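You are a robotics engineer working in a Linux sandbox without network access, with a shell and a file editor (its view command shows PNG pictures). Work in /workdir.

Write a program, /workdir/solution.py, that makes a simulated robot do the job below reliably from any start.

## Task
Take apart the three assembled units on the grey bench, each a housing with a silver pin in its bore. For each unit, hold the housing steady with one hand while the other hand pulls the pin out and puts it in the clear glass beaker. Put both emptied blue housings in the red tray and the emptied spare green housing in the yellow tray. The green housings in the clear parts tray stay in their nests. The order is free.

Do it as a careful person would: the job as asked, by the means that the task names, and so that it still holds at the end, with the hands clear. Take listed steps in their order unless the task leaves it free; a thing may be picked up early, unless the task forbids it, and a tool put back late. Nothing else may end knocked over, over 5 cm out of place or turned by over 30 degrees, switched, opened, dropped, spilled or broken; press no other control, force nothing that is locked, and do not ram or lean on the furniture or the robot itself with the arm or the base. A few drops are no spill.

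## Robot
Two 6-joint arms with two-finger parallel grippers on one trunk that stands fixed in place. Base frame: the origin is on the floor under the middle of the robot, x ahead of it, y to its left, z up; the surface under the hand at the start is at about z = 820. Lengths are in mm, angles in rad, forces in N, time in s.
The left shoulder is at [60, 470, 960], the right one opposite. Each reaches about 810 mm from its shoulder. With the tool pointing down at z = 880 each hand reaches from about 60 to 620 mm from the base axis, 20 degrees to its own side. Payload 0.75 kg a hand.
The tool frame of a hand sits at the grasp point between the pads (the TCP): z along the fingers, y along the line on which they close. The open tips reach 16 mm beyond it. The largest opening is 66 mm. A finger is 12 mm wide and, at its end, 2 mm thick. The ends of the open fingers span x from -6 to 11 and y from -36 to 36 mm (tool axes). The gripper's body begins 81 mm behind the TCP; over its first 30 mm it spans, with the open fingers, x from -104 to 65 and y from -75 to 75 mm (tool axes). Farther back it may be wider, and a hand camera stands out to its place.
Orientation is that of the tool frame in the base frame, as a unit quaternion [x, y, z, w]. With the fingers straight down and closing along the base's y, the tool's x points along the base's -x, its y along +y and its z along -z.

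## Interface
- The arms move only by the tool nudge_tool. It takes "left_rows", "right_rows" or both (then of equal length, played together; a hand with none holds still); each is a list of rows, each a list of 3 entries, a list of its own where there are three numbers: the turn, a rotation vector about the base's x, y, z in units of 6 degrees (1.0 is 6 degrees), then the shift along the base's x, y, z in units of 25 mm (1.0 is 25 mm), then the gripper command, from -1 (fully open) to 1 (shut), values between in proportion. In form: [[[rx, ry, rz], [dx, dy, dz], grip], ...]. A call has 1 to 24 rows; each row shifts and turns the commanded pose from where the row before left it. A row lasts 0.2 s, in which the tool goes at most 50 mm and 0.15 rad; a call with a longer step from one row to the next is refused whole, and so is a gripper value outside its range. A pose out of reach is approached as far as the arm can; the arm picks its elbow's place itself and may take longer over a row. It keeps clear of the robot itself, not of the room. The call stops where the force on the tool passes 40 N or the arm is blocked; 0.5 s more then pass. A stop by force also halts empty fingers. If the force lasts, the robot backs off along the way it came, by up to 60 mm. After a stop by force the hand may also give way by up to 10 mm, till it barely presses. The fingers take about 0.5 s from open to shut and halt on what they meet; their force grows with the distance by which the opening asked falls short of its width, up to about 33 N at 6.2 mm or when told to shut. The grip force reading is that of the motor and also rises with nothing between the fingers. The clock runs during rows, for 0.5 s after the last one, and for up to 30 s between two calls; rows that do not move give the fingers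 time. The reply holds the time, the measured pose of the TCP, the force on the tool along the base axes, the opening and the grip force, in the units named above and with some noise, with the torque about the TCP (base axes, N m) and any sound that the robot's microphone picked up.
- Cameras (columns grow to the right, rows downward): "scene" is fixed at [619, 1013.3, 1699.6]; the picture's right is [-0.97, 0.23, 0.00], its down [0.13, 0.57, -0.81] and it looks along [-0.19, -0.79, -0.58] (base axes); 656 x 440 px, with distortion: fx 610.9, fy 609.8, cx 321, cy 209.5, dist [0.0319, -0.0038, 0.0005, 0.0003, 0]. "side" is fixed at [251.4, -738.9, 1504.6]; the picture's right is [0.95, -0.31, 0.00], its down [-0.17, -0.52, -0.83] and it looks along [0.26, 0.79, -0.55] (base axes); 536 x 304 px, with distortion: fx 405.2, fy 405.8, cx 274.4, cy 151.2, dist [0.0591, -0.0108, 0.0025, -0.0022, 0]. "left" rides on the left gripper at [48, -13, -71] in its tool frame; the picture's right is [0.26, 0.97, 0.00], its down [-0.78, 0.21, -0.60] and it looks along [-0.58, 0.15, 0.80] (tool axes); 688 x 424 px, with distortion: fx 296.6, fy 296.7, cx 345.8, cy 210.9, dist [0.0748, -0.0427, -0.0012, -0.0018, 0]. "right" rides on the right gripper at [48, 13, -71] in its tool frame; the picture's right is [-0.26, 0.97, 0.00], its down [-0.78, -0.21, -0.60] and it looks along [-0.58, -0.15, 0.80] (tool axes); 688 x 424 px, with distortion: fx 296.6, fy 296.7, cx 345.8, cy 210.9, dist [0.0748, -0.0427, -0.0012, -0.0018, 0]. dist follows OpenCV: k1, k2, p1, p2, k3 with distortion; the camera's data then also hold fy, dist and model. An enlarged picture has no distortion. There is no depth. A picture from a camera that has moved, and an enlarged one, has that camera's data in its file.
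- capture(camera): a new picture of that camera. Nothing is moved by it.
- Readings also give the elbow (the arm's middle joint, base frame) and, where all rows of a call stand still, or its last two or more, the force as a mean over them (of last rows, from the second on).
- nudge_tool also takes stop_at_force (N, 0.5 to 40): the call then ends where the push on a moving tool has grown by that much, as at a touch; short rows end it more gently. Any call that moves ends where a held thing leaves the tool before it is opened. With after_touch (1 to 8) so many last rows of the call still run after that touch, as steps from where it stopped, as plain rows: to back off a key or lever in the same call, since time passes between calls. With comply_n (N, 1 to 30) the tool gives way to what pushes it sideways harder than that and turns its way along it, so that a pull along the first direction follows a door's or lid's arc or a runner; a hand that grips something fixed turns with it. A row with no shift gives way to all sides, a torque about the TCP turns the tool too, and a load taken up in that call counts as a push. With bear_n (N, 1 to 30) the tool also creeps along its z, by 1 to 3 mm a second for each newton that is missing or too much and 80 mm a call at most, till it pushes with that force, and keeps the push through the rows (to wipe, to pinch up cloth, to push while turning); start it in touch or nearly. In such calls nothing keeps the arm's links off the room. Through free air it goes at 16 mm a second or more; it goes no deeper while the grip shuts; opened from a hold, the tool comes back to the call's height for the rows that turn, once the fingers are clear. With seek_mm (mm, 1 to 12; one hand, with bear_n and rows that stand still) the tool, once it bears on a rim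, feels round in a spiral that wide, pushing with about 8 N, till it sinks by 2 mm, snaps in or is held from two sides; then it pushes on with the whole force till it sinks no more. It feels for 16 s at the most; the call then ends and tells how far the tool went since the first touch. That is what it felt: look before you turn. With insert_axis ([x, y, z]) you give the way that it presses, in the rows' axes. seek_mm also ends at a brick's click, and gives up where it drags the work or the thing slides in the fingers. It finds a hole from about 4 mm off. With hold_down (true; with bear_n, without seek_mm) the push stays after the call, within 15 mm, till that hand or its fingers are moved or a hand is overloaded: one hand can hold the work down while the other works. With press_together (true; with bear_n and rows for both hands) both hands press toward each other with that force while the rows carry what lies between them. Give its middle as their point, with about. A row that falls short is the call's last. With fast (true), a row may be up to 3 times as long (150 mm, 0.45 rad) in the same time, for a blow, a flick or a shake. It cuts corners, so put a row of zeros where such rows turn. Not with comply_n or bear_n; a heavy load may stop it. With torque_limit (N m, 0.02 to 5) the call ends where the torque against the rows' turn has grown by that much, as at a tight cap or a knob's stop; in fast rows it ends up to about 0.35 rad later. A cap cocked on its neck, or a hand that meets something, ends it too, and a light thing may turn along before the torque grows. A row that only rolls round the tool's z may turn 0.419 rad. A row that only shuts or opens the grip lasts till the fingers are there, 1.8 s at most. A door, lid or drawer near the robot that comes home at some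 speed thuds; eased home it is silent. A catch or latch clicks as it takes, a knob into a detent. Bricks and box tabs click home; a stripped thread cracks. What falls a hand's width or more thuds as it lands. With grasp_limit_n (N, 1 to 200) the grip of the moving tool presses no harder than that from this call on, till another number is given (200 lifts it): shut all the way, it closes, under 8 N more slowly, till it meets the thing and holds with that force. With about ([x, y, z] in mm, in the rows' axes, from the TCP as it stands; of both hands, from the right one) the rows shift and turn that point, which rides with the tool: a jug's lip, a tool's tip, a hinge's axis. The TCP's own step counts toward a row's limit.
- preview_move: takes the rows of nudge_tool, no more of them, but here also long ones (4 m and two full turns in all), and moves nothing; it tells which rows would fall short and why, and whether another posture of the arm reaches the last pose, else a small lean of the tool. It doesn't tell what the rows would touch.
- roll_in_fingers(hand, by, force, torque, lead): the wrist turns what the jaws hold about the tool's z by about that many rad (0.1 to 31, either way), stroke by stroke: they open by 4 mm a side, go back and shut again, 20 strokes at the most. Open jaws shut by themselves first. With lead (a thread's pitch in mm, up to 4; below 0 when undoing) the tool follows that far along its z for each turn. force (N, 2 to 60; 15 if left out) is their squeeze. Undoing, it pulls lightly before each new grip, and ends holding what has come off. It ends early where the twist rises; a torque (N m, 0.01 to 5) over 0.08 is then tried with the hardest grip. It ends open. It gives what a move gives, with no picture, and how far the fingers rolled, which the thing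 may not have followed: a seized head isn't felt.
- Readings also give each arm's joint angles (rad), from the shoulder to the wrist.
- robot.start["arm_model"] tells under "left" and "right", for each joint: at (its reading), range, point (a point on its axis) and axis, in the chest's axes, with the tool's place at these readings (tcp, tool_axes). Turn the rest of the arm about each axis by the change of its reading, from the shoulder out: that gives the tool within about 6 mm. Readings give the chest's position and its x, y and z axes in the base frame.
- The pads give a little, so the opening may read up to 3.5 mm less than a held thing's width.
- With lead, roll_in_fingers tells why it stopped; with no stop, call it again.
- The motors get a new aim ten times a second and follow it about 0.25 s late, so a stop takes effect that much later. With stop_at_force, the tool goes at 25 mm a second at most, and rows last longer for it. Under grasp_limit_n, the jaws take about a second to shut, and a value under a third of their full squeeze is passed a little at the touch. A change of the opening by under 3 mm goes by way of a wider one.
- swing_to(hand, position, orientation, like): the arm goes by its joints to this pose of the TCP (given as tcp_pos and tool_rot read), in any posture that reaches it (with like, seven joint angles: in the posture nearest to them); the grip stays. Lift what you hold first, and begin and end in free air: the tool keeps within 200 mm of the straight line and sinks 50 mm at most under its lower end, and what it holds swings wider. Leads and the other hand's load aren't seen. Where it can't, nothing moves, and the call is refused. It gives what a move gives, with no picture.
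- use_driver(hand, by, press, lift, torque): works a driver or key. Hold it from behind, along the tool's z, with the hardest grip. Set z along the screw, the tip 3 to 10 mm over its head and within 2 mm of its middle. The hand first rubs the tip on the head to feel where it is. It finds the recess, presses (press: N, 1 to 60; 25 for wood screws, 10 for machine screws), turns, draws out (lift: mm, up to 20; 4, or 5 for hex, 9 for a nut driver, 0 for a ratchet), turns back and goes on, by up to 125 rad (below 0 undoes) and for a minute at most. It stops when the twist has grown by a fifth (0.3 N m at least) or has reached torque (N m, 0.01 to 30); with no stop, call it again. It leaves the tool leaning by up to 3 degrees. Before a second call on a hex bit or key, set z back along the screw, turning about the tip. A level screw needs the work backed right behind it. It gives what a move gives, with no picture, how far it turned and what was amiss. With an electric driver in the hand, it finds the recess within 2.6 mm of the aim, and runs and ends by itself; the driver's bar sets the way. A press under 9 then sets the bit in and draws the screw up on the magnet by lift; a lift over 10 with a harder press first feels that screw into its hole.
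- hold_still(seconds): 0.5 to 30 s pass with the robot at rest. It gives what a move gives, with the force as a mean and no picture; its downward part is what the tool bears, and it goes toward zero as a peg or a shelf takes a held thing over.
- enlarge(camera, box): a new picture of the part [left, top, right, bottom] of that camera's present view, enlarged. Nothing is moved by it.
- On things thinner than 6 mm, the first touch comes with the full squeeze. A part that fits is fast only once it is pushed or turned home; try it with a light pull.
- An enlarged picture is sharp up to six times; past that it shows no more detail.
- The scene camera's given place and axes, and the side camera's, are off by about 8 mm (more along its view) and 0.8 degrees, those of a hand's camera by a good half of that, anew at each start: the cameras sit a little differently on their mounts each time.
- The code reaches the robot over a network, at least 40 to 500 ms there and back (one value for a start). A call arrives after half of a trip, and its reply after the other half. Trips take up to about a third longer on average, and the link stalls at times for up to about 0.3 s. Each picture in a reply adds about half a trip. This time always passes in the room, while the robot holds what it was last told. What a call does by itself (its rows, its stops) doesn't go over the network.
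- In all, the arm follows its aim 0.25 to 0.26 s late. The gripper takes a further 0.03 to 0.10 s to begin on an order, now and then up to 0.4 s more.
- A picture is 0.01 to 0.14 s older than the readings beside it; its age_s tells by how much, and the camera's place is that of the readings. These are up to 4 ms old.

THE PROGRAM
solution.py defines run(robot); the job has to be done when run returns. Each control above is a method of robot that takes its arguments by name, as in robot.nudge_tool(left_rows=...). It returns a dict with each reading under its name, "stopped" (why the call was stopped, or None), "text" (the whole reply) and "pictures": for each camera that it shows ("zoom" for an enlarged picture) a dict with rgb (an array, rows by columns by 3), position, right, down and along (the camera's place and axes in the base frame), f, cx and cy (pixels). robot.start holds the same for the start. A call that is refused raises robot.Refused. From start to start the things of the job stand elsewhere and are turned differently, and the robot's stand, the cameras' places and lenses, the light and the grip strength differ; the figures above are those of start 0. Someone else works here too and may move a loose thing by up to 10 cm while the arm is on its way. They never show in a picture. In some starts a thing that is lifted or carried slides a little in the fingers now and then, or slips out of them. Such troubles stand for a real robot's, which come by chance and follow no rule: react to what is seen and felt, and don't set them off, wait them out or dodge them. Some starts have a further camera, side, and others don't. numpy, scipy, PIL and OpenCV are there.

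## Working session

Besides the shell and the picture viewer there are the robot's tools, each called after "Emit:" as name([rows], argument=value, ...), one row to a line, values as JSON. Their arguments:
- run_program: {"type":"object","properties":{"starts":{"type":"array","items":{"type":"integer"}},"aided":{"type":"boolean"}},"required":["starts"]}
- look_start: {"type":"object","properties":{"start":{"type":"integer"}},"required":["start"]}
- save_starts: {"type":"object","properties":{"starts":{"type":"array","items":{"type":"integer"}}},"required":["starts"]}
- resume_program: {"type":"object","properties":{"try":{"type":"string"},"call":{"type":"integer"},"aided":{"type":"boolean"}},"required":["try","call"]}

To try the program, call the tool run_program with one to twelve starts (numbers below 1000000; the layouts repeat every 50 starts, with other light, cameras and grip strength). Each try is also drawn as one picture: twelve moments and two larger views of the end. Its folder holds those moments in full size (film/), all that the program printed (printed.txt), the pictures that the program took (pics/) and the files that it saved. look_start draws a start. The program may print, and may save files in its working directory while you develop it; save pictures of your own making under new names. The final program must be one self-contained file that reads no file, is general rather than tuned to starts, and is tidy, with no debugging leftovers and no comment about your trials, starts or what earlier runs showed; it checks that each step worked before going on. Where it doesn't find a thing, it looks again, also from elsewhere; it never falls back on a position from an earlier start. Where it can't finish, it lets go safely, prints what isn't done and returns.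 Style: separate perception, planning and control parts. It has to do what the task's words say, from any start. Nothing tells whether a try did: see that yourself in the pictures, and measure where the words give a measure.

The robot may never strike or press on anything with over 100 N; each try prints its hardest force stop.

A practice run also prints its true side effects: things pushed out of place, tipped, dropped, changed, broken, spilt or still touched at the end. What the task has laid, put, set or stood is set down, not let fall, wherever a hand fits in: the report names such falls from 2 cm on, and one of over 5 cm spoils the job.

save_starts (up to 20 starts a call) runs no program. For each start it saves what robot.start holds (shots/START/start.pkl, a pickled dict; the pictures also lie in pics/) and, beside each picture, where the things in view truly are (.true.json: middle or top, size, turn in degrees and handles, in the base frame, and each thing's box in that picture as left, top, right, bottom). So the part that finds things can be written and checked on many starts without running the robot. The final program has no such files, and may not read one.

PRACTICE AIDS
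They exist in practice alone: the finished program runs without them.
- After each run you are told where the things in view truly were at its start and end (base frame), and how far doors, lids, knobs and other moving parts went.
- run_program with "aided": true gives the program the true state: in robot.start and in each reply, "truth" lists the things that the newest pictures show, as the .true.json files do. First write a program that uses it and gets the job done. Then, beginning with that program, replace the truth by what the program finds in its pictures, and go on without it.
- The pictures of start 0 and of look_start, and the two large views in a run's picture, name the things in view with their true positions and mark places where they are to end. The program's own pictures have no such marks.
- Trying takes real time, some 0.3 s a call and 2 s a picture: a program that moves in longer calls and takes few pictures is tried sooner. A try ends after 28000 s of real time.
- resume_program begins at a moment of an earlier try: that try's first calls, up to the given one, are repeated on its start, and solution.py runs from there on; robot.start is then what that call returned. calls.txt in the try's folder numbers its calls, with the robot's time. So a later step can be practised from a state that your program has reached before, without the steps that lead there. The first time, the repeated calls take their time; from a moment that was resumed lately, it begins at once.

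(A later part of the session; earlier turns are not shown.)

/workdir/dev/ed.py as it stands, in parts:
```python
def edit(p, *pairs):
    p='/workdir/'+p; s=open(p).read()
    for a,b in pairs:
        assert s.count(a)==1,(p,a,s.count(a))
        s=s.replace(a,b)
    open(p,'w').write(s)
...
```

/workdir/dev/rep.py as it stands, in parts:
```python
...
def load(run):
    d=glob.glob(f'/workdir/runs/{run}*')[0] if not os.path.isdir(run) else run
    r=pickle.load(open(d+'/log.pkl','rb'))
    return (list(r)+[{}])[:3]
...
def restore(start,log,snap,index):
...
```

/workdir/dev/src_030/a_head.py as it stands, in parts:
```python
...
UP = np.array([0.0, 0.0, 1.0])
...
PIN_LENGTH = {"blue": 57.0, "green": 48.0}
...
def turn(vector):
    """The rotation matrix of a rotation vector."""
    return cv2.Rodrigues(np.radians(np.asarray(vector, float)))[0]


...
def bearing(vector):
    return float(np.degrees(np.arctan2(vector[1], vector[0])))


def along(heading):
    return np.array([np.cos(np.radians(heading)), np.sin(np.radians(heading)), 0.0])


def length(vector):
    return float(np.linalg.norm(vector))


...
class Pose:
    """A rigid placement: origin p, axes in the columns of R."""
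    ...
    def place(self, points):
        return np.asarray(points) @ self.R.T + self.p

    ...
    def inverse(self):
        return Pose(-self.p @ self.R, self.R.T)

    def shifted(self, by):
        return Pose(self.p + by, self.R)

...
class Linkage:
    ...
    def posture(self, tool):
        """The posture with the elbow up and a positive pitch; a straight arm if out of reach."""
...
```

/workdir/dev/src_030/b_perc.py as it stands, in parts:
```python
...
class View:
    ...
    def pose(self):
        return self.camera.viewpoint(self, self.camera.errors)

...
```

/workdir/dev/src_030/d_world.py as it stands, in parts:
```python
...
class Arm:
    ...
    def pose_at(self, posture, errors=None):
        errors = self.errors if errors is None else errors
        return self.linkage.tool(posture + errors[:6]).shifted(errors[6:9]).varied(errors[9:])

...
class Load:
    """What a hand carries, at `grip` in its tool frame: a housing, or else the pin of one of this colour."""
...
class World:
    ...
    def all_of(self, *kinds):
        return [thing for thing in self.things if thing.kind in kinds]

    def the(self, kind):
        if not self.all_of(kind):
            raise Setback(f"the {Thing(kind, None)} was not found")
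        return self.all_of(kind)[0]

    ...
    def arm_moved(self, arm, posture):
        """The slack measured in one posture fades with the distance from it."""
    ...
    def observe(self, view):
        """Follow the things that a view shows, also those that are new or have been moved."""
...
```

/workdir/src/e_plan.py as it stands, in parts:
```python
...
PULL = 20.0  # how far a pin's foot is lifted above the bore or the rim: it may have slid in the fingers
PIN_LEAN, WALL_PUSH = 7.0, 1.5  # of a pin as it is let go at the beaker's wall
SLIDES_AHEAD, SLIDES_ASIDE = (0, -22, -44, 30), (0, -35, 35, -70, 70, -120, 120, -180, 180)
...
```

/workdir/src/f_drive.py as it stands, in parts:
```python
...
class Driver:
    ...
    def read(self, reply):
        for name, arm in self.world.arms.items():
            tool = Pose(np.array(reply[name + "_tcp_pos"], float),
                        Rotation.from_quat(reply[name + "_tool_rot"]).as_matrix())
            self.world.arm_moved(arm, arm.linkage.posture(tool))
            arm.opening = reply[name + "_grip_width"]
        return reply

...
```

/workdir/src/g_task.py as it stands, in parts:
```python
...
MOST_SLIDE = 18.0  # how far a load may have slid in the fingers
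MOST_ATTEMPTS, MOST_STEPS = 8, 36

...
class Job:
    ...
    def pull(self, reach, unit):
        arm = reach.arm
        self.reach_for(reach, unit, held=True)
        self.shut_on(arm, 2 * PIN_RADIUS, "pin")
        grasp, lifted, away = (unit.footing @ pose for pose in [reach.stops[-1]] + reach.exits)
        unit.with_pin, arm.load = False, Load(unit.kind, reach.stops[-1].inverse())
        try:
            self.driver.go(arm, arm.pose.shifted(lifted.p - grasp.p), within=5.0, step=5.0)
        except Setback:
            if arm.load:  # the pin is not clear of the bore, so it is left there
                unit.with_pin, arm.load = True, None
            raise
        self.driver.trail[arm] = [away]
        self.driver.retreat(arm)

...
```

```bash
cd /workdir; python dev/drops.py 031 | cut -c1-210; for s in 400 402 436; do echo "== $s"; grep -nE "DROP|lower|pins|SETBACK|STOP|SOUND" runs/031_start$s/trace.txt | cut -c1-190 | grep -v "foot [0-9]$" | tail -14; done; cat dev/p0.txt
```

```text
31_start400 56 l h-55 a(r18 b-55 z73 t6) => a(r18 b-60 z32 t0) [1. 0.] bt 0
31_start400 130 l h-35 a(r18 b-60 z32 t0) a(r16 b27 z80 t7) => a(r13 b-72 z32 t0) a(r16 b67 z32 t0) [5. 7.] bt 0
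31_start400 269 l h-45 a(r17 b-69 z33 t2) a(r16 b67 z32 t0) s(r12 b-161 z86 t7) => a(r19 b-61 z32 t0) a(r16 b68 z32 t0) s(r15 b171 z80 t21) [0. 0.] bt 0
31_start402 56 l h-52 a(r15 b-55 z73 t7) => a(r16 b-49 z32 t0) [ 2. -4.] bt 0
31_start402 134 l h-48 a(r16 b-49 z32 t0) a(r14 b-150 z79 t7) => a(r16 b-39 z32 t0) a(r13 b177 z32 t0) [-6. -3.] bt 0
31_start402 207 l h-71 a(r16 b-39 z32 t0) a(r13 b177 z32 t0) s(r15 b40 z86 t7) => a(r18 b-49 z32 t0) a(r15 b-179 z32 t0) s(r15 b73 z81 t20) [4. 2.] bt 0
31_start413 53 l h-42 a(r16 b-116 z81 t7) => a(r11 b-123 z32 t0) [-6. -9.] bt 0
31_start413 136 l h-35 a(r12 b-125 z32 t0) a(r15 b86 z78 t7) => a(r18 b-113 z32 t0) a(r17 b87 z32 t0) [ 1. 12.] bt 0
31_start413 206 l h-49 a(r17 b-110 z32 t0) a(r18 b87 z32 t0) s(r15 b-9 z84 t7) => a(r18 b-109 z32 t0) a(r18 b90 z32 t0) s(r17 b-11 z28 t0) [2. 1.] bt 0
31_start416 57 l h-27 a(r15 b1 z77 t7) => a(r4 b161 z34 t38) [ 7. -0.] bt 0
31_start416 130 l h-24 a(r4 b175 z34 t38) a(r14 b64 z79 t8) => a(r7 b-136 z32 t48) a(r18 b52 z33 t0) [3. 4.] bt 0
31_start416 214 l h-52 a(r8 b-130 z32 t48) a(r18 b52 z33 t0) s(r16 b-64 z86 t6) => a(r6 b-129 z32 t48) a(r18 b52 z33 t1) s(r18 b-53 z67 t3) [0. 0.] bt 0
31_start422 65 l h-26 a(r16 b173 z77 t6) => a(r18 b180 z32 t0) [-1. -1.] bt 0
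31_start422 165 l h-54 a(r18 b176 z32 t0) a(r14 b-65 z75 t10) => a(r16 b169 z32 t0) a(r17 b-66 z32 t0) [ 2. -4.] bt 0
31_start422 247 l h-62 a(r16 b169 z32 t0) a(r18 b-63 z32 t0) s(r16 b27 z87 t7) => a(r16 b172 z32 t0) a(r18 b-67 z32 t0) s(r17 b36 z28 t0) [1. 1.] bt 0
31_start425 50 r h48 a(r15 b-170 z76 t6) => a(r17 b175 z32 t0) [-4.  0.] bt 0
31_start425 129 r h53 a(r17 b176 z32 t0) s(r16 b-72 z82 t7) => a(r18 b156 z33 t0) s(r11 b-63 z29 t49) [ 2. -5.] bt 0
31_start425 219 r h22 a(r15 b24 z76 t5) a(r18 b156 z32 t0) s(r11 b-63 z29 t49) => a(r19 b50 z55 t9) a(r19 b147 z33 t1) s(r10 b-73 z28 t52) [0. 0.] bt 0
31_start432 54 l h-65 a(r15 b-63 z69 t7) => a(r19 b-57 z32 t0) [-1. -1.] bt 0
31_start432 131 l h-72 a(r19 b-57 z32 t0) a(r15 b38 z77 t7) => a(r17 b-70 z32 t0) a(r13 b40 z32 t0) [8. 6.] bt 0
31_start432 205 r h26 a(r17 b-70 z32 t0) a(r13 b40 z32 t0) s(r15 b175 z83 t8) => a(r18 b-71 z32 t0) a(r13 b40 z32 t0) s(r18 b176 z28 t0) [0. 1.] bt 0
31_start433 53 r h40 a(r13 b57 z71 t7) => a(r18 b63 z32 t0) [-0.  1.] bt 0
31_start433 129 r h29 a(r15 b-175 z77 t7) a(r18 b63 z32 t0) => a(r17 b-179 z32 t0) a(r18 b56 z32 t0) [-5.  1.] bt 0
31_start433 220 r h10 a(r17 b-179 z32 t0) a(r18 b51 z32 t0) s(r16 b-56 z85 t8) => a(r17 b177 z32 t0) a(r17 b59 z32 t0) s(r18 b-52 z28 t0) [ 2. -3.] bt 0
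31_start434 59 r h22 a(r16 b-125 z81 t7) => a(r1 b-80 z29 t59) [-7. -6.] bt 0
31_start434 136 r h32 a(r15 b-66 z82 t7) a(r1 b-80 z29 t59) => a(r19 b-84 z68 t6) a(r1 b-146 z29 t60) [ 1. -1.] bt 0
31_start434 220 r h16 a(r19 b-84 z68 t6) s(r15 b142 z86 t6) => a(r20 b-75 z68 t1) s(r19 b179 z64 t8) [ 1. -3.] bt 0
31_start436 56 l h-38 a(r16 b-45 z73 t7) => a(r1 b90 z29 t59) [ 5. -5.] bt 0
31_start436 128 l h-52 a(r1 b42 z29 t59) a(r15 b-101 z79 t7) => a(r1 b42 z29 t59) a(r18 b-81 z68 t5) [-2. -2.] bt 0
31_start436 234 l h-44 a(r1 b90 z29 t59) a(r18 b-81 z68 t5) s(r16 b68 z84 t7) => a(r1 b90 z29 t59) a(r18 b-84 z68 t3) s(r20 b30 z65 t1) [2. 4.] bt 0
== 400
163:[208] SETBACK the pin meets another in the beaker
168:[221]   pins [('b', [4, -15, 32], 3), ('b', [6, 16, 32], 1)] 2 [0.53, 0.32]  true [([5, -14, 32], 0), ([5, 14, 32], 0)]
169:[221] DROP left  cpu 89
178:[232]   lower True foot 72
182:[239]   lower False foot 64
183:[239] SETBACK the pin meets another in the beaker
187:[248]   pins [('b', [5, -16, 32], 2), ('b', [6, 16, 31], 1)] 2 [0.48, 0.4]  true [([6, -15, 32], 0), ([5, 14, 32], 0)]
188:[248] DROP left  cpu 99
198:[261]   lower True foot 71
202:[268]   lower False foot 65
208:[279]   pins [('b', [8, -18, 33], 2), ('b', [6, 16, 31], 1), ('g', [-15, 3, 81], 18)] 2 [0.45, 0.49, 0.21, 0.48, 0.24]  true [([9, -17, 32], 0), ([6, 15, 32], 0), ([-15, 2, 80], 21)]
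213:[283] SETBACK the green housing is no longer before the left hand
218:[289]   pins [('b', [8, -18, 33], 2), ('b', [6, 16, 31], 0), ('g', [-15, 3, 81], 19)] 2 [0.46, 0.49, 0.23, 0.49, 0.25]  true [([9, -17, 32], 0), ([6, 15, 32], 0), ([-15, 2, 80], 21)]
238:[316]   pins [('b', [8, -18, 33], 2), ('b', [6, 17, 31], 0), ('g', [-14, 3, 81], 18)] 2 [0.46, 0.5, 0.48, 0.48, 0.25]  true [([9, -17, 32], 0), ([6, 15, 32], 0), ([-15, 2, 80], 21)]
== 402
52:[69]   pins [('b', [11, -13, 31], 1)] 1 [0.55]  true [([11, -12, 32], 0)]
62:[80] SETBACK the right hand's camera does not show the red tray
65:[83]   pins [('b', [11, -13, 31], 1)] 1 [0.55]  true [([11, -12, 32], 0)]
79:[101]   pins [('b', [11, -13, 31], 1)] 1 [0.54]  true [([11, -12, 32], 0)]
95:[117] DROP left  left cpu 45
105:[129]   lower True foot 70
109:[133]   lower True foot 50
116:[148]   pins [('b', [14, -11, 31], 2), ('b', [-13, 2, 33], 2)] 1 [0.57, 0.51]  true [([13, -10, 32], 0), ([-13, 1, 32], 0)]
135:[176]   pins [('b', [13, -10, 32], 2), ('b', [-13, 1, 33], 2)] 1 [0.59, 0.51]  true [([13, -10, 32], 0), ([-13, 1, 32], 0)]
151:[192] DROP left  left cpu 74
161:[204]   lower True foot 70
164:[206]   lower True foot 61
171:[220]   pins [('b', [0, -10, 41], 21), ('b', [-10, 17, 62], 2), ('g', [16, 6, 66], 9)] 1 [0.49, 0.48, 0.35, 0.38, 0.28]  true [([12, -13, 32], 0), ([-15, 0, 32], 0), ([5, 15, 81], 20)]
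190:[242]   pins [('b', [0, -10, 41], 21), ('b', [-10, 17, 62], 2), ('g', [16, 6, 66], 9)] 1 [0.48, 0.48, 0.26, 0.39, 0.26]  true [([12, -13, 32], 0), ([-15, 0, 32], 0), ([5, 15, 81], 20)]
== 436
89:[112] DROP left  left cpu 42
99:[124]   lower True foot 70
103:[127]   lower True foot 52
111:[143]   pins [('b', [0, 0, 28], 56), ('b', [3, -19, 68], 5)] 2 [0.6, 0.37]  true [([1, 1, 29], 59), ([3, -18, 68], 5)]
131:[170]   pins [('b', [0, 0, 28], 56), ('b', [3, -19, 68], 5)] 2 [0.6, 0.36]  true [([1, 1, 29], 59), ([3, -18, 68], 5)]
147:[188] DROP left  left cpu 73
155:[206]   lower False foot 95
156:[206] SETBACK the pin meets another in the beaker
161:[218]   pins [('b', [0, 0, 28], 56), ('b', [3, -19, 68], 5)] 2 [0.61, 0.39]  true [([0, 1, 29], 59), ([3, -18, 68], 5)]
162:[218] DROP left  cpu 81
171:[231]   lower True foot 69
174:[233]   lower True foot 61
180:[244]   pins [('b', [-1, 0, 28], 57), ('b', [2, -19, 67], 3), ('g', [17, 10, 65], 4)] 2 [0.63, 0.56, 0.33, 0.49, 0.46]  true [([0, 1, 29], 59), ([2, -18, 68], 3), ([17, 10, 65], 1)]
200:[271]   pins [('b', [0, 0, 29], 58), ('b', [2, -19, 68], 3), ('g', [17, 10, 65], 2)] 2 [0.6, 0.56, 0.35, 0.5, 0.36]  true [([0, 1, 29], 59), ([2, -18, 68], 3), ([17, 10, 65], 1)]
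216 b [-12, -36, 3] e23 c19 | g [0, -36, 3] e42 c0 | b [-21, 24, 13] e23 c27
226 b [0, 47, 3] e32 c4 | g [12, 0, 3] e42 c0 | blue NONE [697.8 -71.2] 119
239 b [0, -47, 3] e53 c0 | b [12, 36, 3] e44 c0 | g [-21, -36, 13] e27 c24
```

```bash
cd /workdir; cat > dev/t_rel.py <<'E'
import pickle,sys,re,numpy as np
np.set_printoptions(precision=0,suppress=True,linewidth=200)
run,a,b=sys.argv[1],int(sys.argv[2]),int(sys.argv[3])
start,log,snap=pickle.load(open(f'/workdir/runs/{run}/log.pkl','rb'))
for i in range(a,b):
    T=log[i-1][2].get('truth') if isinstance(log[i-1][2],dict) else None
    B=[t for t in T or [] if t['name']=='lab beaker']
    if not B: continue
    c=np.array(B[0]['centre'])+2*np.array([np.cos(np.radians(B[0]['yaw'])),np.sin(np.radians(B[0]['yaw'])),0]); c[2]=820
    print(i,c[:2],B[0]['tilt'],' '.join(f"{t['name'][0]}(r{np.hypot(*p[:2]):.0f} b{np.degrees(np.arctan2(p[1],p[0])):.0f} z{p[2]:.0f} t{t['tilt']})" for t in T if 'pin' in t['name'] for p in [np.array(t['centre'])-c] if np.hypot(*p[:2])<45))
E
python dev/t_rel.py 031_start400 199 209; echo; python dev/t_rel.py 031_start400 231 240; echo;  python dev/t_rel.py 031_start402 199 209; sed -n '151,166p' runs/031_start402/trace.txt | cut -c1-220
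```

```text
199 [576.  11.] 0 a(r13 b-72 z32 t0) a(r16 b67 z32 t0) s(r7 b-174 z103 t5)
200 [576.  11.] 0 a(r13 b-72 z32 t0) a(r16 b67 z32 t0) s(r8 b178 z96 t6)
201 [576.  11.] 0 a(r13 b-72 z32 t0) a(r16 b67 z32 t0) s(r9 b-176 z94 t7)
202 [576.  11.] 0 a(r13 b-72 z32 t0) a(r16 b67 z32 t0) s(r10 b-176 z88 t7)
203 [576.  11.] 0 a(r15 b-70 z32 t0) a(r16 b67 z32 t0) s(r10 b-170 z86 t6)
204 [576.  11.] 0 a(r13 b-72 z33 t1) a(r15 b70 z32 t0) s(r11 b-171 z86 t7)
205 [576.  11.] 0 a(r15 b-70 z32 t0) a(r15 b70 z32 t0) s(r10 b-170 z86 t7)
206 [576.  11.] 0 a(r15 b-70 z32 t1) a(r15 b70 z32 t0) s(r11 b-171 z86 t6)
207 [576.  11.] 0 a(r13 b-72 z33 t2) a(r15 b70 z32 t0) s(r11 b-176 z86 t7)
208 [576.  11.] 0 a(r13 b-72 z33 t2) a(r15 b70 z32 t0) s(r11 b-176 z86 t7)

231 [576.  11.] 0 a(r15 b-70 z32 t0) a(r15 b70 z32 t0) s(r10 b-152 z97 t6)
232 [576.  11.] 0 a(r15 b-70 z32 t0) a(r15 b70 z32 t0) s(r11 b-143 z93 t7)
233 [576.  11.] 0 a(r15 b-70 z32 t0) a(r15 b70 z32 t0) s(r12 b-146 z87 t7)
234 [576.  11.] 0 a(r16 b-67 z32 t0) a(r16 b67 z32 t0) s(r12 b-139 z86 t7)
235 [576.  11.] 0 a(r16 b-71 z33 t2) a(r15 b70 z32 t0) s(r13 b-142 z86 t7)
236 [576.  11.] 0 a(r16 b-71 z33 t1) a(r15 b70 z32 t0) s(r13 b-142 z86 t7)
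237 [576.  11.] 0 a(r15 b-70 z33 t2) a(r15 b70 z32 t0) s(r12 b-146 z86 t7)
238 [576.  11.] 0 a(r15 b-66 z33 t1) a(r15 b70 z32 t0) s(r12 b-146 z86 t7)
239 [576.  11.] 0 a(r16 b-67 z33 t1) a(r15 b70 z32 t0) s(r12 b-146 z86 t7)

199 [561.  21.] 0 a(r16 b-39 z32 t0) a(r13 b177 z32 t0) s(r8 b13 z123 t3)
200 [561.  21.] 0 a(r16 b-39 z32 t0) a(r13 b177 z32 t0) s(r9 b24 z117 t4)
201 [561.  21.] 0 a(r16 b-39 z32 t0) a(r13 b177 z32 t0) s(r9 b24 z111 t4)
202 [561.  21.] 0 a(r16 b-39 z32 t0) a(r13 b177 z32 t0) s(r11 b31 z107 t5)
203 [561.  21.] 0 a(r16 b-39 z32 t0) a(r13 b177 z32 t0) s(r13 b36 z99 t6)
204 [561.  21.] 0 a(r16 b-39 z32 t0) a(r13 b177 z32 t0) s(r14 b43 z95 t7)
205 [561.  21.] 0 a(r16 b-39 z32 t0) a(r13 b177 z32 t0) s(r16 b43 z89 t7)
206 [561.  21.] 0 a(r16 b-39 z32 t0) a(r13 b177 z32 t0) s(r15 b40 z86 t7)
207 [565.  23.] 0 a(r18 b-49 z32 t0) a(r15 b-179 z32 t0) s(r15 b73 z81 t20)
208 [565.  23.] 0 a(r18 b-49 z32 t0) a(r15 b-179 z32 t0) s(r15 b73 z81 t20)
[192] DROP left  left cpu 74
[194]   see left #194 red? [ 621.5 -133.1  821.5] d[ 1.5 -0.1] y1 | blue? [ 635.5 -111.9  823.1] d[1.5 1.1] y0 | blue? [ 608.  -182.7  821.8] d[ 2.  -1.7] y1 | beaker [562.3  22.5 819.8] d[0.9 1.3]
[196]   see left #196 red? [ 621.5 -133.1  821.5] d[ 1.5 -0.1] y1 | blue? [ 635.5 -111.9  823.1] d[1.5 1.1] y0
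[198]   go left x1 0.9 [-0.8  0.5  0.1]
[199]   go left x1 2.0 [ 0.7 -0.4 -1.8]
[200]   go left x1 1.1 [ 0.9 -0.2 -0.6]
[201]   go left x1 1.4 [-0.3 -1.1 -0.9]
[202]   go left x1 1.6 [ 0.5 -0.4  1.5]
[203]   go left x1 1.7 [-0.1  0.3 -1.7]
[204]   go left x1 0.7 [-0.3  0.6 -0.3]
[204]   lower True foot 70
[205]   go left x1 1.5 [-0.   1.2 -0.9]
[206]   go left x1 1.5 [ 0.  -0.6  1.3]
[206]   lower True foot 61
[207]   opening left 29.5 -> 29.8
[212]   see left #212 red? [ 621.5 -133.1  821.5] d[ 1.5 -0.1] y1 | blue? [ 608.  -182.7  821.8] d[ 2.  -1.7] y1 | beaker [565.7  24.1 819.8] d[0.3 0.8]
```

```bash
cd /workdir; python - <<'E'
import json
d=json.load(open('shots/1/pics/000_scene.true.json'))
print(d.keys())
for k,v in d.items():
    if k!='things': print(k,v)
for t in d['things']: print({k:v for k,v in t.items() if k!='box'})
E
```

```text
dict_keys(['time_s', 'things'])
time_s 0.0
{'name': 'bearing housing', 'centre': [360.0, -100.0, 831.0], 'size': [58.0, 48.0, 23.0], 'yaw': -90.0, 'tilt': 0, 'foot_top_z': [820.0, 843.0]}
{'name': 'aluminium pin', 'centre': [360.0, -100.0, 848.0], 'size': [25.0, 25.0, 57.0], 'yaw': -90.0, 'tilt': 0, 'foot_top_z': [820.0, 877.0]}
{'name': 'lab beaker', 'centre': [587.0, 35.0, 867.0], 'size': [75.0, 71.0, 95.0], 'yaw': 171.0, 'tilt': 0, 'foot_top_z': [820.0, 915.0]}
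{'name': 'bearing housing', 'centre': [360.0, 30.0, 831.0], 'size': [58.0, 48.0, 23.0], 'yaw': -90.0, 'tilt': 0, 'foot_top_z': [820.0, 843.0]}
{'name': 'aluminium pin', 'centre': [360.0, 30.0, 848.0], 'size': [25.0, 25.0, 57.0], 'yaw': -90.0, 'tilt': 0, 'foot_top_z': [820.0, 877.0]}
{'name': 'spare bearing housing', 'centre': [360.0, 160.0, 830.0], 'size': [58.0, 48.0, 20.0], 'yaw': -90.0, 'tilt': 0, 'foot_top_z': [820.0, 840.0]}
{'name': 'short aluminium pin', 'centre': [360.0, 160.0, 844.0], 'size': [25.0, 25.0, 48.0], 'yaw': -90.0, 'tilt': 0, 'foot_top_z': [820.0, 868.0]}
{'name': 'reject tray', 'centre': [601.0, -146.0, 837.0], 'size': [125.0, 190.0, 35.0], 'yaw': -7.0, 'tilt': 0, 'foot_top_z': [820.0, 855.0]}
{'name': 'hold tray', 'centre': [611.0, 200.0, 837.0], 'size': [125.0, 190.0, 35.0], 'yaw': -169.0, 'tilt': 0, 'foot_top_z': [820.0, 855.0]}
{'name': 'laptop power plug', 'centre': [540.0, -297.0, 865.0], 'size': [36.0, 40.0, 43.0], 'yaw': 90.0, 'tilt': 0, 'foot_top_z': [843.0, 886.0]}
{'name': 'inspect button', 'centre': [555.0, 362.0, 880.0], 'handles': [[555.0, 362.0, 884.0]], 'moves': 'slides', 'axis': [0.0, 0.0, -1.0], 'now': -0.0, 'shut_open': [0.0, 4.0]}
{'name': 'camera data plug', 'centre': [540.0, -383.0, 877.0], 'size': [16.0, 40.0, 29.0], 'yaw': 90.0, 'tilt': 0, 'foot_top_z': [862.0, 891.0]}
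```

View /workdir/start0/pics/000_scene.png

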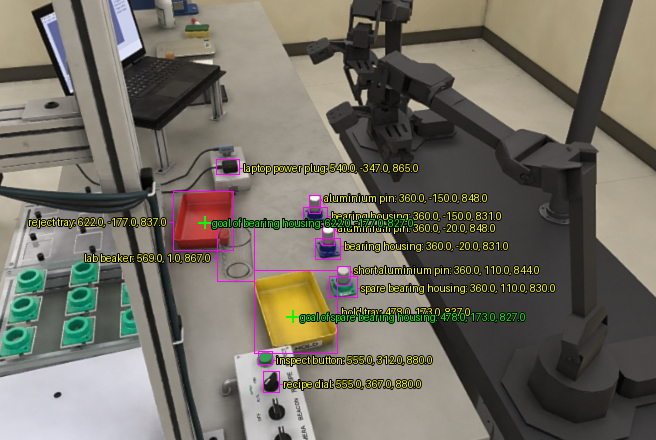

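```bash
cd /workdir; cat dev/rep.py; sed -n '/^class Arm/,/^class /p' src/*.py | head -120
```

```text
"""replay helpers: exec this after load"""
import glob,pickle,json,sys,time,os
exec(''.join(open(f).read() for f in sorted(glob.glob('/workdir/src/[a-z]_*.py'))))
VERBOSE=True
def load(run):
    d=glob.glob(f'/workdir/runs/{run}*')[0] if not os.path.isdir(run) else run
    r=pickle.load(open(d+'/log.pkl','rb'))
    return (list(r)+[{}])[:3]
def pic(e):
    (k,p),=e['pictures'].items()
    return dict(p,rgb=cv2.imdecode(p['rgb'],1))
class Replay:
    """returns the logged replies in order; extra or missing moves are skipped over"""
    class Refused(Exception): pass
    def __init__(s,start,log): s.start=start; s.log=log; s.i=0
    def __getattr__(s,name):
        def call(**kw):
            if name in('capture','enlarge'):
                while s.log[s.i][0] not in('capture','enlarge'): s.i+=1
            elif s.i>=len(s.log) or s.log[s.i][0]!=name: return dict(s.log[s.i-1][2],stopped=None,pictures={})
            n,k,e=s.log[s.i]; s.i+=1
            return dict(e,pictures={k:dict(p,rgb=cv2.imdecode(p['rgb'],1)) for k,p in e['pictures'].items()})
        return call
def nominal(c):
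    S=START[0]; return Pose(np.array(S[c+'_tcp_pos']),Rotation.from_quat(S[c+'_tool_rot']).as_matrix()).inverse()@View(S['pictures'][c],None).stated
START=[None]
def restore(start,log,snap,index):
    START[0]=start
    S=snap[index]; w=World(start)
    for kind,p,R,err,wp,car,slot in S['things']:
        t=w.add(kind,Pose(p,R)); t.errors=err.copy(); t.with_pin=wp; t.carried=car; w.estimator.slots[t]=slot
    for n,(err,mp,mR,post,op) in S['arms'].items():
        a=w.arms[n]; a.errors=err.copy(); a.mount=Pose(mp,mR); a.posture=post; a.opening=op
    for n,e in S['cams'].items(): w.cameras[n].errors=e.copy()
    w.estimator.covariance=S['cov'].copy(); w.row=S['row']
    LOG[:]=log[:index]
    w.dropped,w.strays=[[Pin(*p) for p in L] for L in S.get('pins',[[],[]])]
    for n,(col,p,R,k) in S.get('loads',{}).items(): w.arms[n].load=Load(col,Pose(p,R),None if k is None else w.things[k])
    if 'loads' not in S:
        for a in w.arms.values():
            if 22<a.opening<25: a.load=Load('blue',hand_pose(48*UP,0,44).inverse())
    return w,view_at(w,log,index)
def view_at(w,log,index):
    name,kw,e=log[index-1]; c=kw['camera']
    if c in SIDES:
        a=w.arms[c]; v=View(pic(e),a); v.posture=a.linkage.posture(v.stated@nominal(c).inverse()); a.hide_fingers(v)
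    else: v=View(pic(e),w.cameras[c])
    v.index=index; return v
def canvas(v,k=1): return cv2.resize(np.clip(v.image,0,255).astype(np.uint8)[...,::-1],None,fx=k,fy=k,interpolation=cv2.INTER_CUBIC).copy()
def poly(im,px,col,k=1,hull=True):
    px=px[(px>-3000).all(1)]
    if len(px)<3: return
    q=(((px+.5)*k-.5)*16).astype(np.int32)
    cv2.polylines(im,[cv2.convexHull(q) if hull else q],True,col,1,cv2.LINE_AA,4)
def overlay(w,v,k=1,im=None):
    im=canvas(v,k) if im is None else im
    cs,_=cv2.findContours(v.hidden.astype(np.uint8),cv2.RETR_LIST,cv2.CHAIN_APPROX_SIMPLE); cv2.drawContours(im,[(c*k).astype(np.int32) for c in cs],-1,(255,200,0),1)
    for t in w.things:
        col=(255,0,255) if t.seen_in is v else (255,255,255)
        parts=[RIM,circle(24,BEAKER_FLOOR)] if t.kind=='beaker' else SOLIDS[t.kind]+([PIN_SOLID[t.kind]] if t.with_pin else [])
        for part in parts: poly(im,v.pixels(t.pose.place(part)),col,k)
    cv2.putText(im,str(v.index),(3,14),0,0.5,(0,255,255),1)
    return im
def mosaic(ims,n,out='/workdir/dev/m.png',sc=1):
    ims=[cv2.resize(i,None,fx=sc,fy=sc,interpolation=cv2.INTER_AREA) for i in ims]
    h=max(i.shape[0] for i in ims); w=max(i.shape[1] for i in ims)
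    M=np.zeros((h*((len(ims)+n-1)//n),w*n,3),np.uint8)
    for k,i in enumerate(ims): M[k//n*h:k//n*h+i.shape[0],k%n*w:k%n*w+i.shape[1]]=i
    cv2.imwrite(out,M)
class Arm:
    """An arm as it truly is. Its errors are six joint offsets, a shift of its stand, and a slack
    at the tool that holds only near the present posture."""

    def __init__(self, name, shoulder):
        self.name, self.side = name, SIDES[name]
        self.linkage = Linkage(shoulder)
        self.errors = np.zeros(15)
        self.posture = None  # as read
        self.mount = None  # the camera in the tool frame
        self.opening = FULL_OPENING
        self.load = None

    def pose_at(self, posture, errors=None):
        errors = self.errors if errors is None else errors
        return self.linkage.tool(posture + errors[:6]).shifted(errors[6:9]).varied(errors[9:])

    def posture_for(self, pose):
        tool = pose.varied(-self.errors[9:]).shifted(-self.errors[6:9])
        return self.linkage.posture(tool) - self.errors[:6]

    @property
    def pose(self):
        return self.pose_at(self.posture)

    def viewpoint(self, view, errors):
        return self.pose_at(view.posture, errors) @ self.mount

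    def hide_fingers(self, view):
        """The fingers mirror the colours round them, so their dark tone alone does not mark them."""
        view.hide(view.covered_by([self.mount.local(part + [0, sign * self.opening / 2, 0])
                                   for sign in (-1, 1) for part in finger_parts(sign)]))

    def hide_load(self, view):
        mask = view.covered_by([self.mount.local(self.load.grip.place(part)) for part in self.load.parts])
        view.hide(ndimage.binary_dilation(mask, iterations=4))


class Thing:
```

```bash
cd /workdir; cat > dev/t_bias.py <<'E'
exec(open('/workdir/dev/rep.py').read())
import re
VERBOSE=False
out=[]
for d in sorted(sum([glob.glob(f'/workdir/runs/{r}*') for r in sys.argv[1:]],[])):
    try: start,log,snap=load(d)
    except Exception: continue
    tr=open(d+'/trace.txt').read()
    if 'SABOTAGE' in tr or 'lost its load' in tr: continue
    for m in re.finditer(r'\[(\d+)\]   opening (\w+) 29.5',tr):
        i=int(m[1]); side=m[2]
        idx=max(k for k in snap if k<i)
        w,v=restore(start,log,snap,idx); w.arm_moved(w.arms[side],v.posture); w.observe(v); arm=w.arms[side]
        for j in range(idx,i-1):
            e=log[j][2]; w.arm_moved(arm,arm.linkage.posture(Pose(np.array(e[side+'_tcp_pos']),Rotation.from_quat(e[side+'_tool_rot']).as_matrix())))
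        j=i-5   # a little before the pin can touch the wall
        e=log[j][2]; T=e.get('truth') or []; B=[t for t in T if t['name']=='lab beaker']; P=[t for t in T if 'pin' in t['name']]
        if not B or not P or log[j][0]!='nudge_tool': continue
        tool=arm.pose_at(arm.linkage.posture(Pose(np.array(e[side+'_tcp_pos']),Rotation.from_quat(e[side+'_tool_rot']).as_matrix())))
        bel=(tool@arm.load.grip).place(PIN_LENGTH[arm.load.colour]/2*UP)
        tp=min((np.array(t['centre']) for t in P),key=lambda c:length(c-bel)); tb=np.array(B[0]['centre'])+2*along(B[0]['yaw']); tb[2]=820
        eb=tb-w.the('beaker').pose.p; eb[2]=0; ep=tp-bel; R=turn([0,0,bearing(tool.R[:,2])]); s=np.array([1,arm.side,1])
        out.append(np.r_[(ep-eb)@R*s,eb@R*s,ep@R*s]); 
        print(d[-8:],i,side[0],arm.load.colour[0],'rel',out[-1][:3],'bk',out[-1][3:5],'pin',out[-1][6:]) if '031' in d else 0
out=np.array(out); print(len(out),'median',np.median(out,0),'sd',out.std(0))
E
OMP_NUM_THREADS=1 timeout 550 python dev/t_bias.py 024 029 030 031 | tail -40
```

```text
start400 56 l b rel [ 1.5  0.3 -2.4] bk [-4.5 -3.9] pin [-3.  -3.7 -2.4]
start400 130 l b rel [ 4.1 -1.1 -0.5] bk [-4.7 -1.4] pin [-0.6 -2.5 -0.5]
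start400 269 l g rel [ 5.9  1.3 -1.8] bk [-3.4 -3.2] pin [ 2.5 -1.9 -1.8]
start402 56 l b rel [1.  1.5 1.9] bk [ 2.8 -1.3] pin [3.9 0.2 1.9]
start402 134 l b rel [3.  1.3 0.1] bk [ 0.3 -1.7] pin [ 3.3 -0.4  0.1]
start402 207 l g rel [5.4 2.3 1.3] bk [ 1.  -1.3] pin [6.3 1.  1.3]
start413 53 l b rel [ 1.6 -0.5  0.7] bk [-6.3  0.3] pin [-4.6 -0.2  0.7]
start413 136 l b rel [ 1.9  1.5 -2. ] bk [-5.6 -2.2] pin [-3.8 -0.7 -2. ]
start413 206 l g rel [ 1.2  0.2 -0.5] bk [-3.5 -2.4] pin [-2.2 -2.2 -0.5]
start416 57 l b rel [-0.1 -1.2  0. ] bk [1.2 0.3] pin [ 1.  -0.9  0. ]
start416 130 l b rel [2.5 0.2 0.2] bk [-1.3 -2.1] pin [ 1.2 -1.8  0.2]
start416 214 l g rel [1.8 0.3 0.4] bk [-0.1 -2.1] pin [ 1.8 -1.8  0.4]
start422 65 l b rel [-0.6  0.9 -2. ] bk [-5.8 -7.7] pin [-6.4 -6.8 -2. ]
start422 165 l b rel [ 0.2  0.9 -1.5] bk [  1.7 -10.2] pin [ 2.  -9.3 -1.5]
start422 247 l g rel [ 2.1 -1.1  1. ] bk [-0.9 -9. ] pin [  1.2 -10.1   1. ]
start425 50 r b rel [-0.8  3.6 -5. ] bk [ 2.9 -1.6] pin [ 2.1  2.  -5. ]
start425 129 r g rel [ 0.4  1.9 -3.3] bk [3.7 1.4] pin [ 4.2  3.4 -3.3]
start425 219 r b rel [-0.2  2.3 -1.7] bk [ 3.7 -2.3] pin [ 3.4  0.  -1.7]
start432 54 l b rel [ 0.2 -0.1 -2.5] bk [ 0.2 -5.2] pin [ 0.4 -5.3 -2.5]
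start432 131 l b rel [ 2.6  0.6 -2.1] bk [-1.6 -3.6] pin [ 1.  -2.9 -2.1]
start432 205 r g rel [ 3.   1.3 -2.5] bk [-3.7 -0.4] pin [-0.7  0.9 -2.5]
start433 53 r b rel [-1.8  2.3 -0.9] bk [ 3.3 -1.4] pin [ 1.5  0.9 -0.9]
start433 129 r b rel [ 1.4  0.8 -2.4] bk [ 0.5 -0.1] pin [ 1.9  0.6 -2.4]
start433 220 r g rel [ 1.4  0.2 -2.2] bk [1.6 0.1] pin [ 3.   0.3 -2.2]
start434 59 r b rel [-1.3 -1.7  0.6] bk [-3.8 -2.5] pin [-5.  -4.2  0.6]
start434 136 r b rel [-4.4  0.4  1.8] bk [-2.4 -3.7] pin [-6.7 -3.3  1.8]
start434 220 r g rel [ 3.5  1.4 -1. ] bk [-2.3 -3.2] pin [ 1.2 -1.8 -1. ]
start436 56 l b rel [-0.5  2.6 -3.2] bk [-3.5 -1.3] pin [-4.   1.3 -3.2]
start436 128 l b rel [ 1.8  2.  -0.4] bk [-4.9 -2.8] pin [-3.1 -0.7 -0.4]
start436 234 l g rel [ 3.   0.8 -0.7] bk [-4.6 -1.4] pin [-1.6 -0.6 -0.7]
105 median [ 1.2  0.9 -0.7 -2.1 -2.6  0.  -0.6 -1.8 -0.7] sd [1.9 1.4 1.6 3.5 3.2 0.  3.6 3.4 1.6]
```

```bash
cd /workdir; cat > dev/t_bias2.py <<'E'
exec(open('/workdir/dev/rep.py').read())
import re
VERBOSE=False
out=[]
def posture(arm,e,side): return arm.linkage.posture(Pose(np.array(e[side+'_tcp_pos']),Rotation.from_quat(e[side+'_tool_rot']).as_matrix()))
def state(start,log,snap,i,side):
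    idx=max(k for k in snap if k<i)
    w,v=restore(start,log,snap,idx); w.arm_moved(w.arms[side],v.posture); w.observe(v); arm=w.arms[side]
    for j in range(idx,i): w.arm_moved(arm,posture(arm,log[j][2],side))
    return w,arm
for d in sorted(sum([glob.glob(f'/workdir/runs/{r}*') for r in sys.argv[1:]],[])):
    try: start,log,snap=load(d)
    except Exception: continue
    tr=open(d+'/trace.txt').read()
    if 'SABOTAGE' in tr or 'lost its load' in tr: continue
    G=[int(m[1]) for m in re.finditer(r'\[(\d+)\]   opening (\w+) 16.5',tr)]
    for m in re.finditer(r'\[(\d+)\]   opening (\w+) 29.5',tr):
        i=int(m[1]); side=m[2]; j=i-5
        e=log[j][2]; T=e.get('truth') or []; B=[t for t in T if t['name']=='lab beaker']; P=[t for t in T if 'pin' in t['name']]
        if not B or not P or log[j][0]!='nudge_tool': continue
        w,arm=state(start,log,snap,j+1,side); tool=arm.pose; mid=PIN_LENGTH[arm.load.colour]/2*UP
        bel=(tool@arm.load.grip).place(mid)
        g=max(k for k in G if k<i); w2,arm2=state(start,log,snap,g,side)
        unit=min(w2.all_of('blue','green'),key=lambda u:length(u.pose.p-arm2.pose.p))
        bel2=(tool@arm2.pose.inverse()@unit.footing).place(mid)
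        tp=min((np.array(t['centre']) for t in P),key=lambda c:length(c-bel)); tb=np.array(B[0]['centre'])+2*along(B[0]['yaw']); tb[2]=820
        eb=tb-w.the('beaker').pose.p; eb[2]=0; R=turn([0,0,bearing(tool.R[:,2])]); s=np.array([1,arm.side,1])
        T2=log[g-1][2].get('truth') or []; tp2=min((np.array(t['centre']) for t in T2 if 'pin' in t['name']),key=lambda c:length(c-arm2.pose.p),default=np.zeros(3))
        out.append(np.r_[(tp-bel-eb)@R*s,(tp-bel2-eb)@R*s,(bel-w.the('beaker').pose.p)@R*s,arm.load.colour=='green',arm.side,np.degrees(np.arccos(-tool.R[2,2])),arm.posture[2],arm.opening])
pickle.dump(np.array(out),open('/workdir/dev/bias.pkl','wb'))
E
OMP_NUM_THREADS=1 timeout 570 python dev/t_bias2.py 024 029 030 031; python - <<'E'
import pickle,numpy as np
np.set_printoptions(precision=2,suppress=True,linewidth=200)
o=pickle.load(open('/workdir/dev/bias.pkl','rb'))
for n,m in dict(all=o[:,0]<99,far=o[:,6]>8,notfar=o[:,6]<=8,green=o[:,9]==1,blue=o[:,9]==0,gfar=(o[:,9]==1)&(o[:,6]>8),bnear=(o[:,9]==0)&(o[:,6]<=8),left=o[:,10]==1,right=o[:,10]==-1).items():
    print(n,m.sum(),o[m,:6].mean(0),o[m,:6].std(0))
print(np.corrcoef(o.T)[:2])
E
```

```text
all 105 [ 1.1   0.75 -0.95  1.98  1.05 -0.88] [1.91 1.35 1.58 1.98 1.37 1.62]
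far 42 [ 0.3   0.62 -1.01  1.16  0.79 -0.84] [1.61 1.52 1.37 1.8  1.37 1.17]
notfar 63 [ 1.64  0.83 -0.91  2.53  1.23 -0.91] [1.9  1.22 1.7  1.91 1.34 1.86]
green 35 [ 1.79  0.81 -1.28  2.72  1.25 -1.47] [2.08 1.3  1.57 1.93 1.28 1.91]
blue 70 [ 0.76  0.72 -0.78  1.61  0.95 -0.59] [1.72 1.38 1.55 1.91 1.4  1.36]
gfar 10 [ 0.79  0.19 -1.22  1.88  0.42 -1.54] [2.59 1.52 1.38 2.61 1.24 1.36]
bnear 38 [ 1.28  0.69 -0.65  2.18  0.99 -0.57] [1.96 1.28 1.69 2.09 1.41 1.6 ]
left 67 [ 1.46  0.58 -0.79  2.33  0.91 -0.68] [1.71 1.28 1.28 1.8  1.32 0.99]
right 38 [ 0.48  1.04 -1.23  1.36  1.3  -1.24] [2.08 1.42 1.97 2.14 1.41 2.31]
[[ 1.   -0.04 -0.09  0.89 -0.   -0.21 -0.34 -0.08  0.17  0.25  0.25 -0.17 -0.04 -0.15]
 [-0.04  1.   -0.09 -0.03  0.88 -0.14 -0.09 -0.41 -0.07  0.03 -0.16 -0.08 -0.01 -0.02]]
```

```bash
cd /workdir; python - <<'E'
import sys; sys.path.insert(0,'dev')
from ed import *
edit('src/e_plan.py',('PIN_LEAN, WALL_PUSH = 7.0, 1.5','PIN_LEAN, WALL_PUSH = 7.0, 3.0'))
edit('src/g_task.py',('''        unit.with_pin, arm.load = False, Load(unit.kind, reach.stops[-1].inverse())
''','''        unit.with_pin, arm.load = False, Load(unit.kind, reach.stops[-1].inverse().shifted(PIN_CREEP))
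'''),('''MOST_ATTEMPTS, MOST_STEPS''','''PIN_CREEP = np.array([0.0, 0.0, 1.8])  # a gripped pin sits a little nearer the fingertips than aimed
MOST_ATTEMPTS, MOST_STEPS'''))
E
dev/mk.sh; cat dev/p0.txt
```

```text
2568 solution.py
216 b [-12, -36, 3] e23 c19 | g [0, -36, 3] e42 c0 | b [-21, 24, 13] e23 c27
226 b [0, 47, 3] e32 c4 | g [12, 0, 3] e42 c0 | blue NONE [697.8 -71.2] 119
239 b [0, -47, 3] e53 c0 | b [12, 36, 3] e44 c0 | g [-21, -36, 13] e27 c24
249 b [12, 36, 3] e23 c19 | g [0, -24, 3] e39 c0 | blue NONE [697.1 -72.9] -166
256 b [0, -47, 13] e28 c24 | blue NONE [698.1 -65.7] -12 | g [0, 24, 3] e43 c0
257 b [12, 36, 3] e28 c16 | g [12, 0, 3] e44 c0 | b [21, -24, 13] e27 c25
260 g [0, 24, 3] e43 c0 | b [12, -36, 3] e33 c13 | b [21, 24, 13] e38 c20
```

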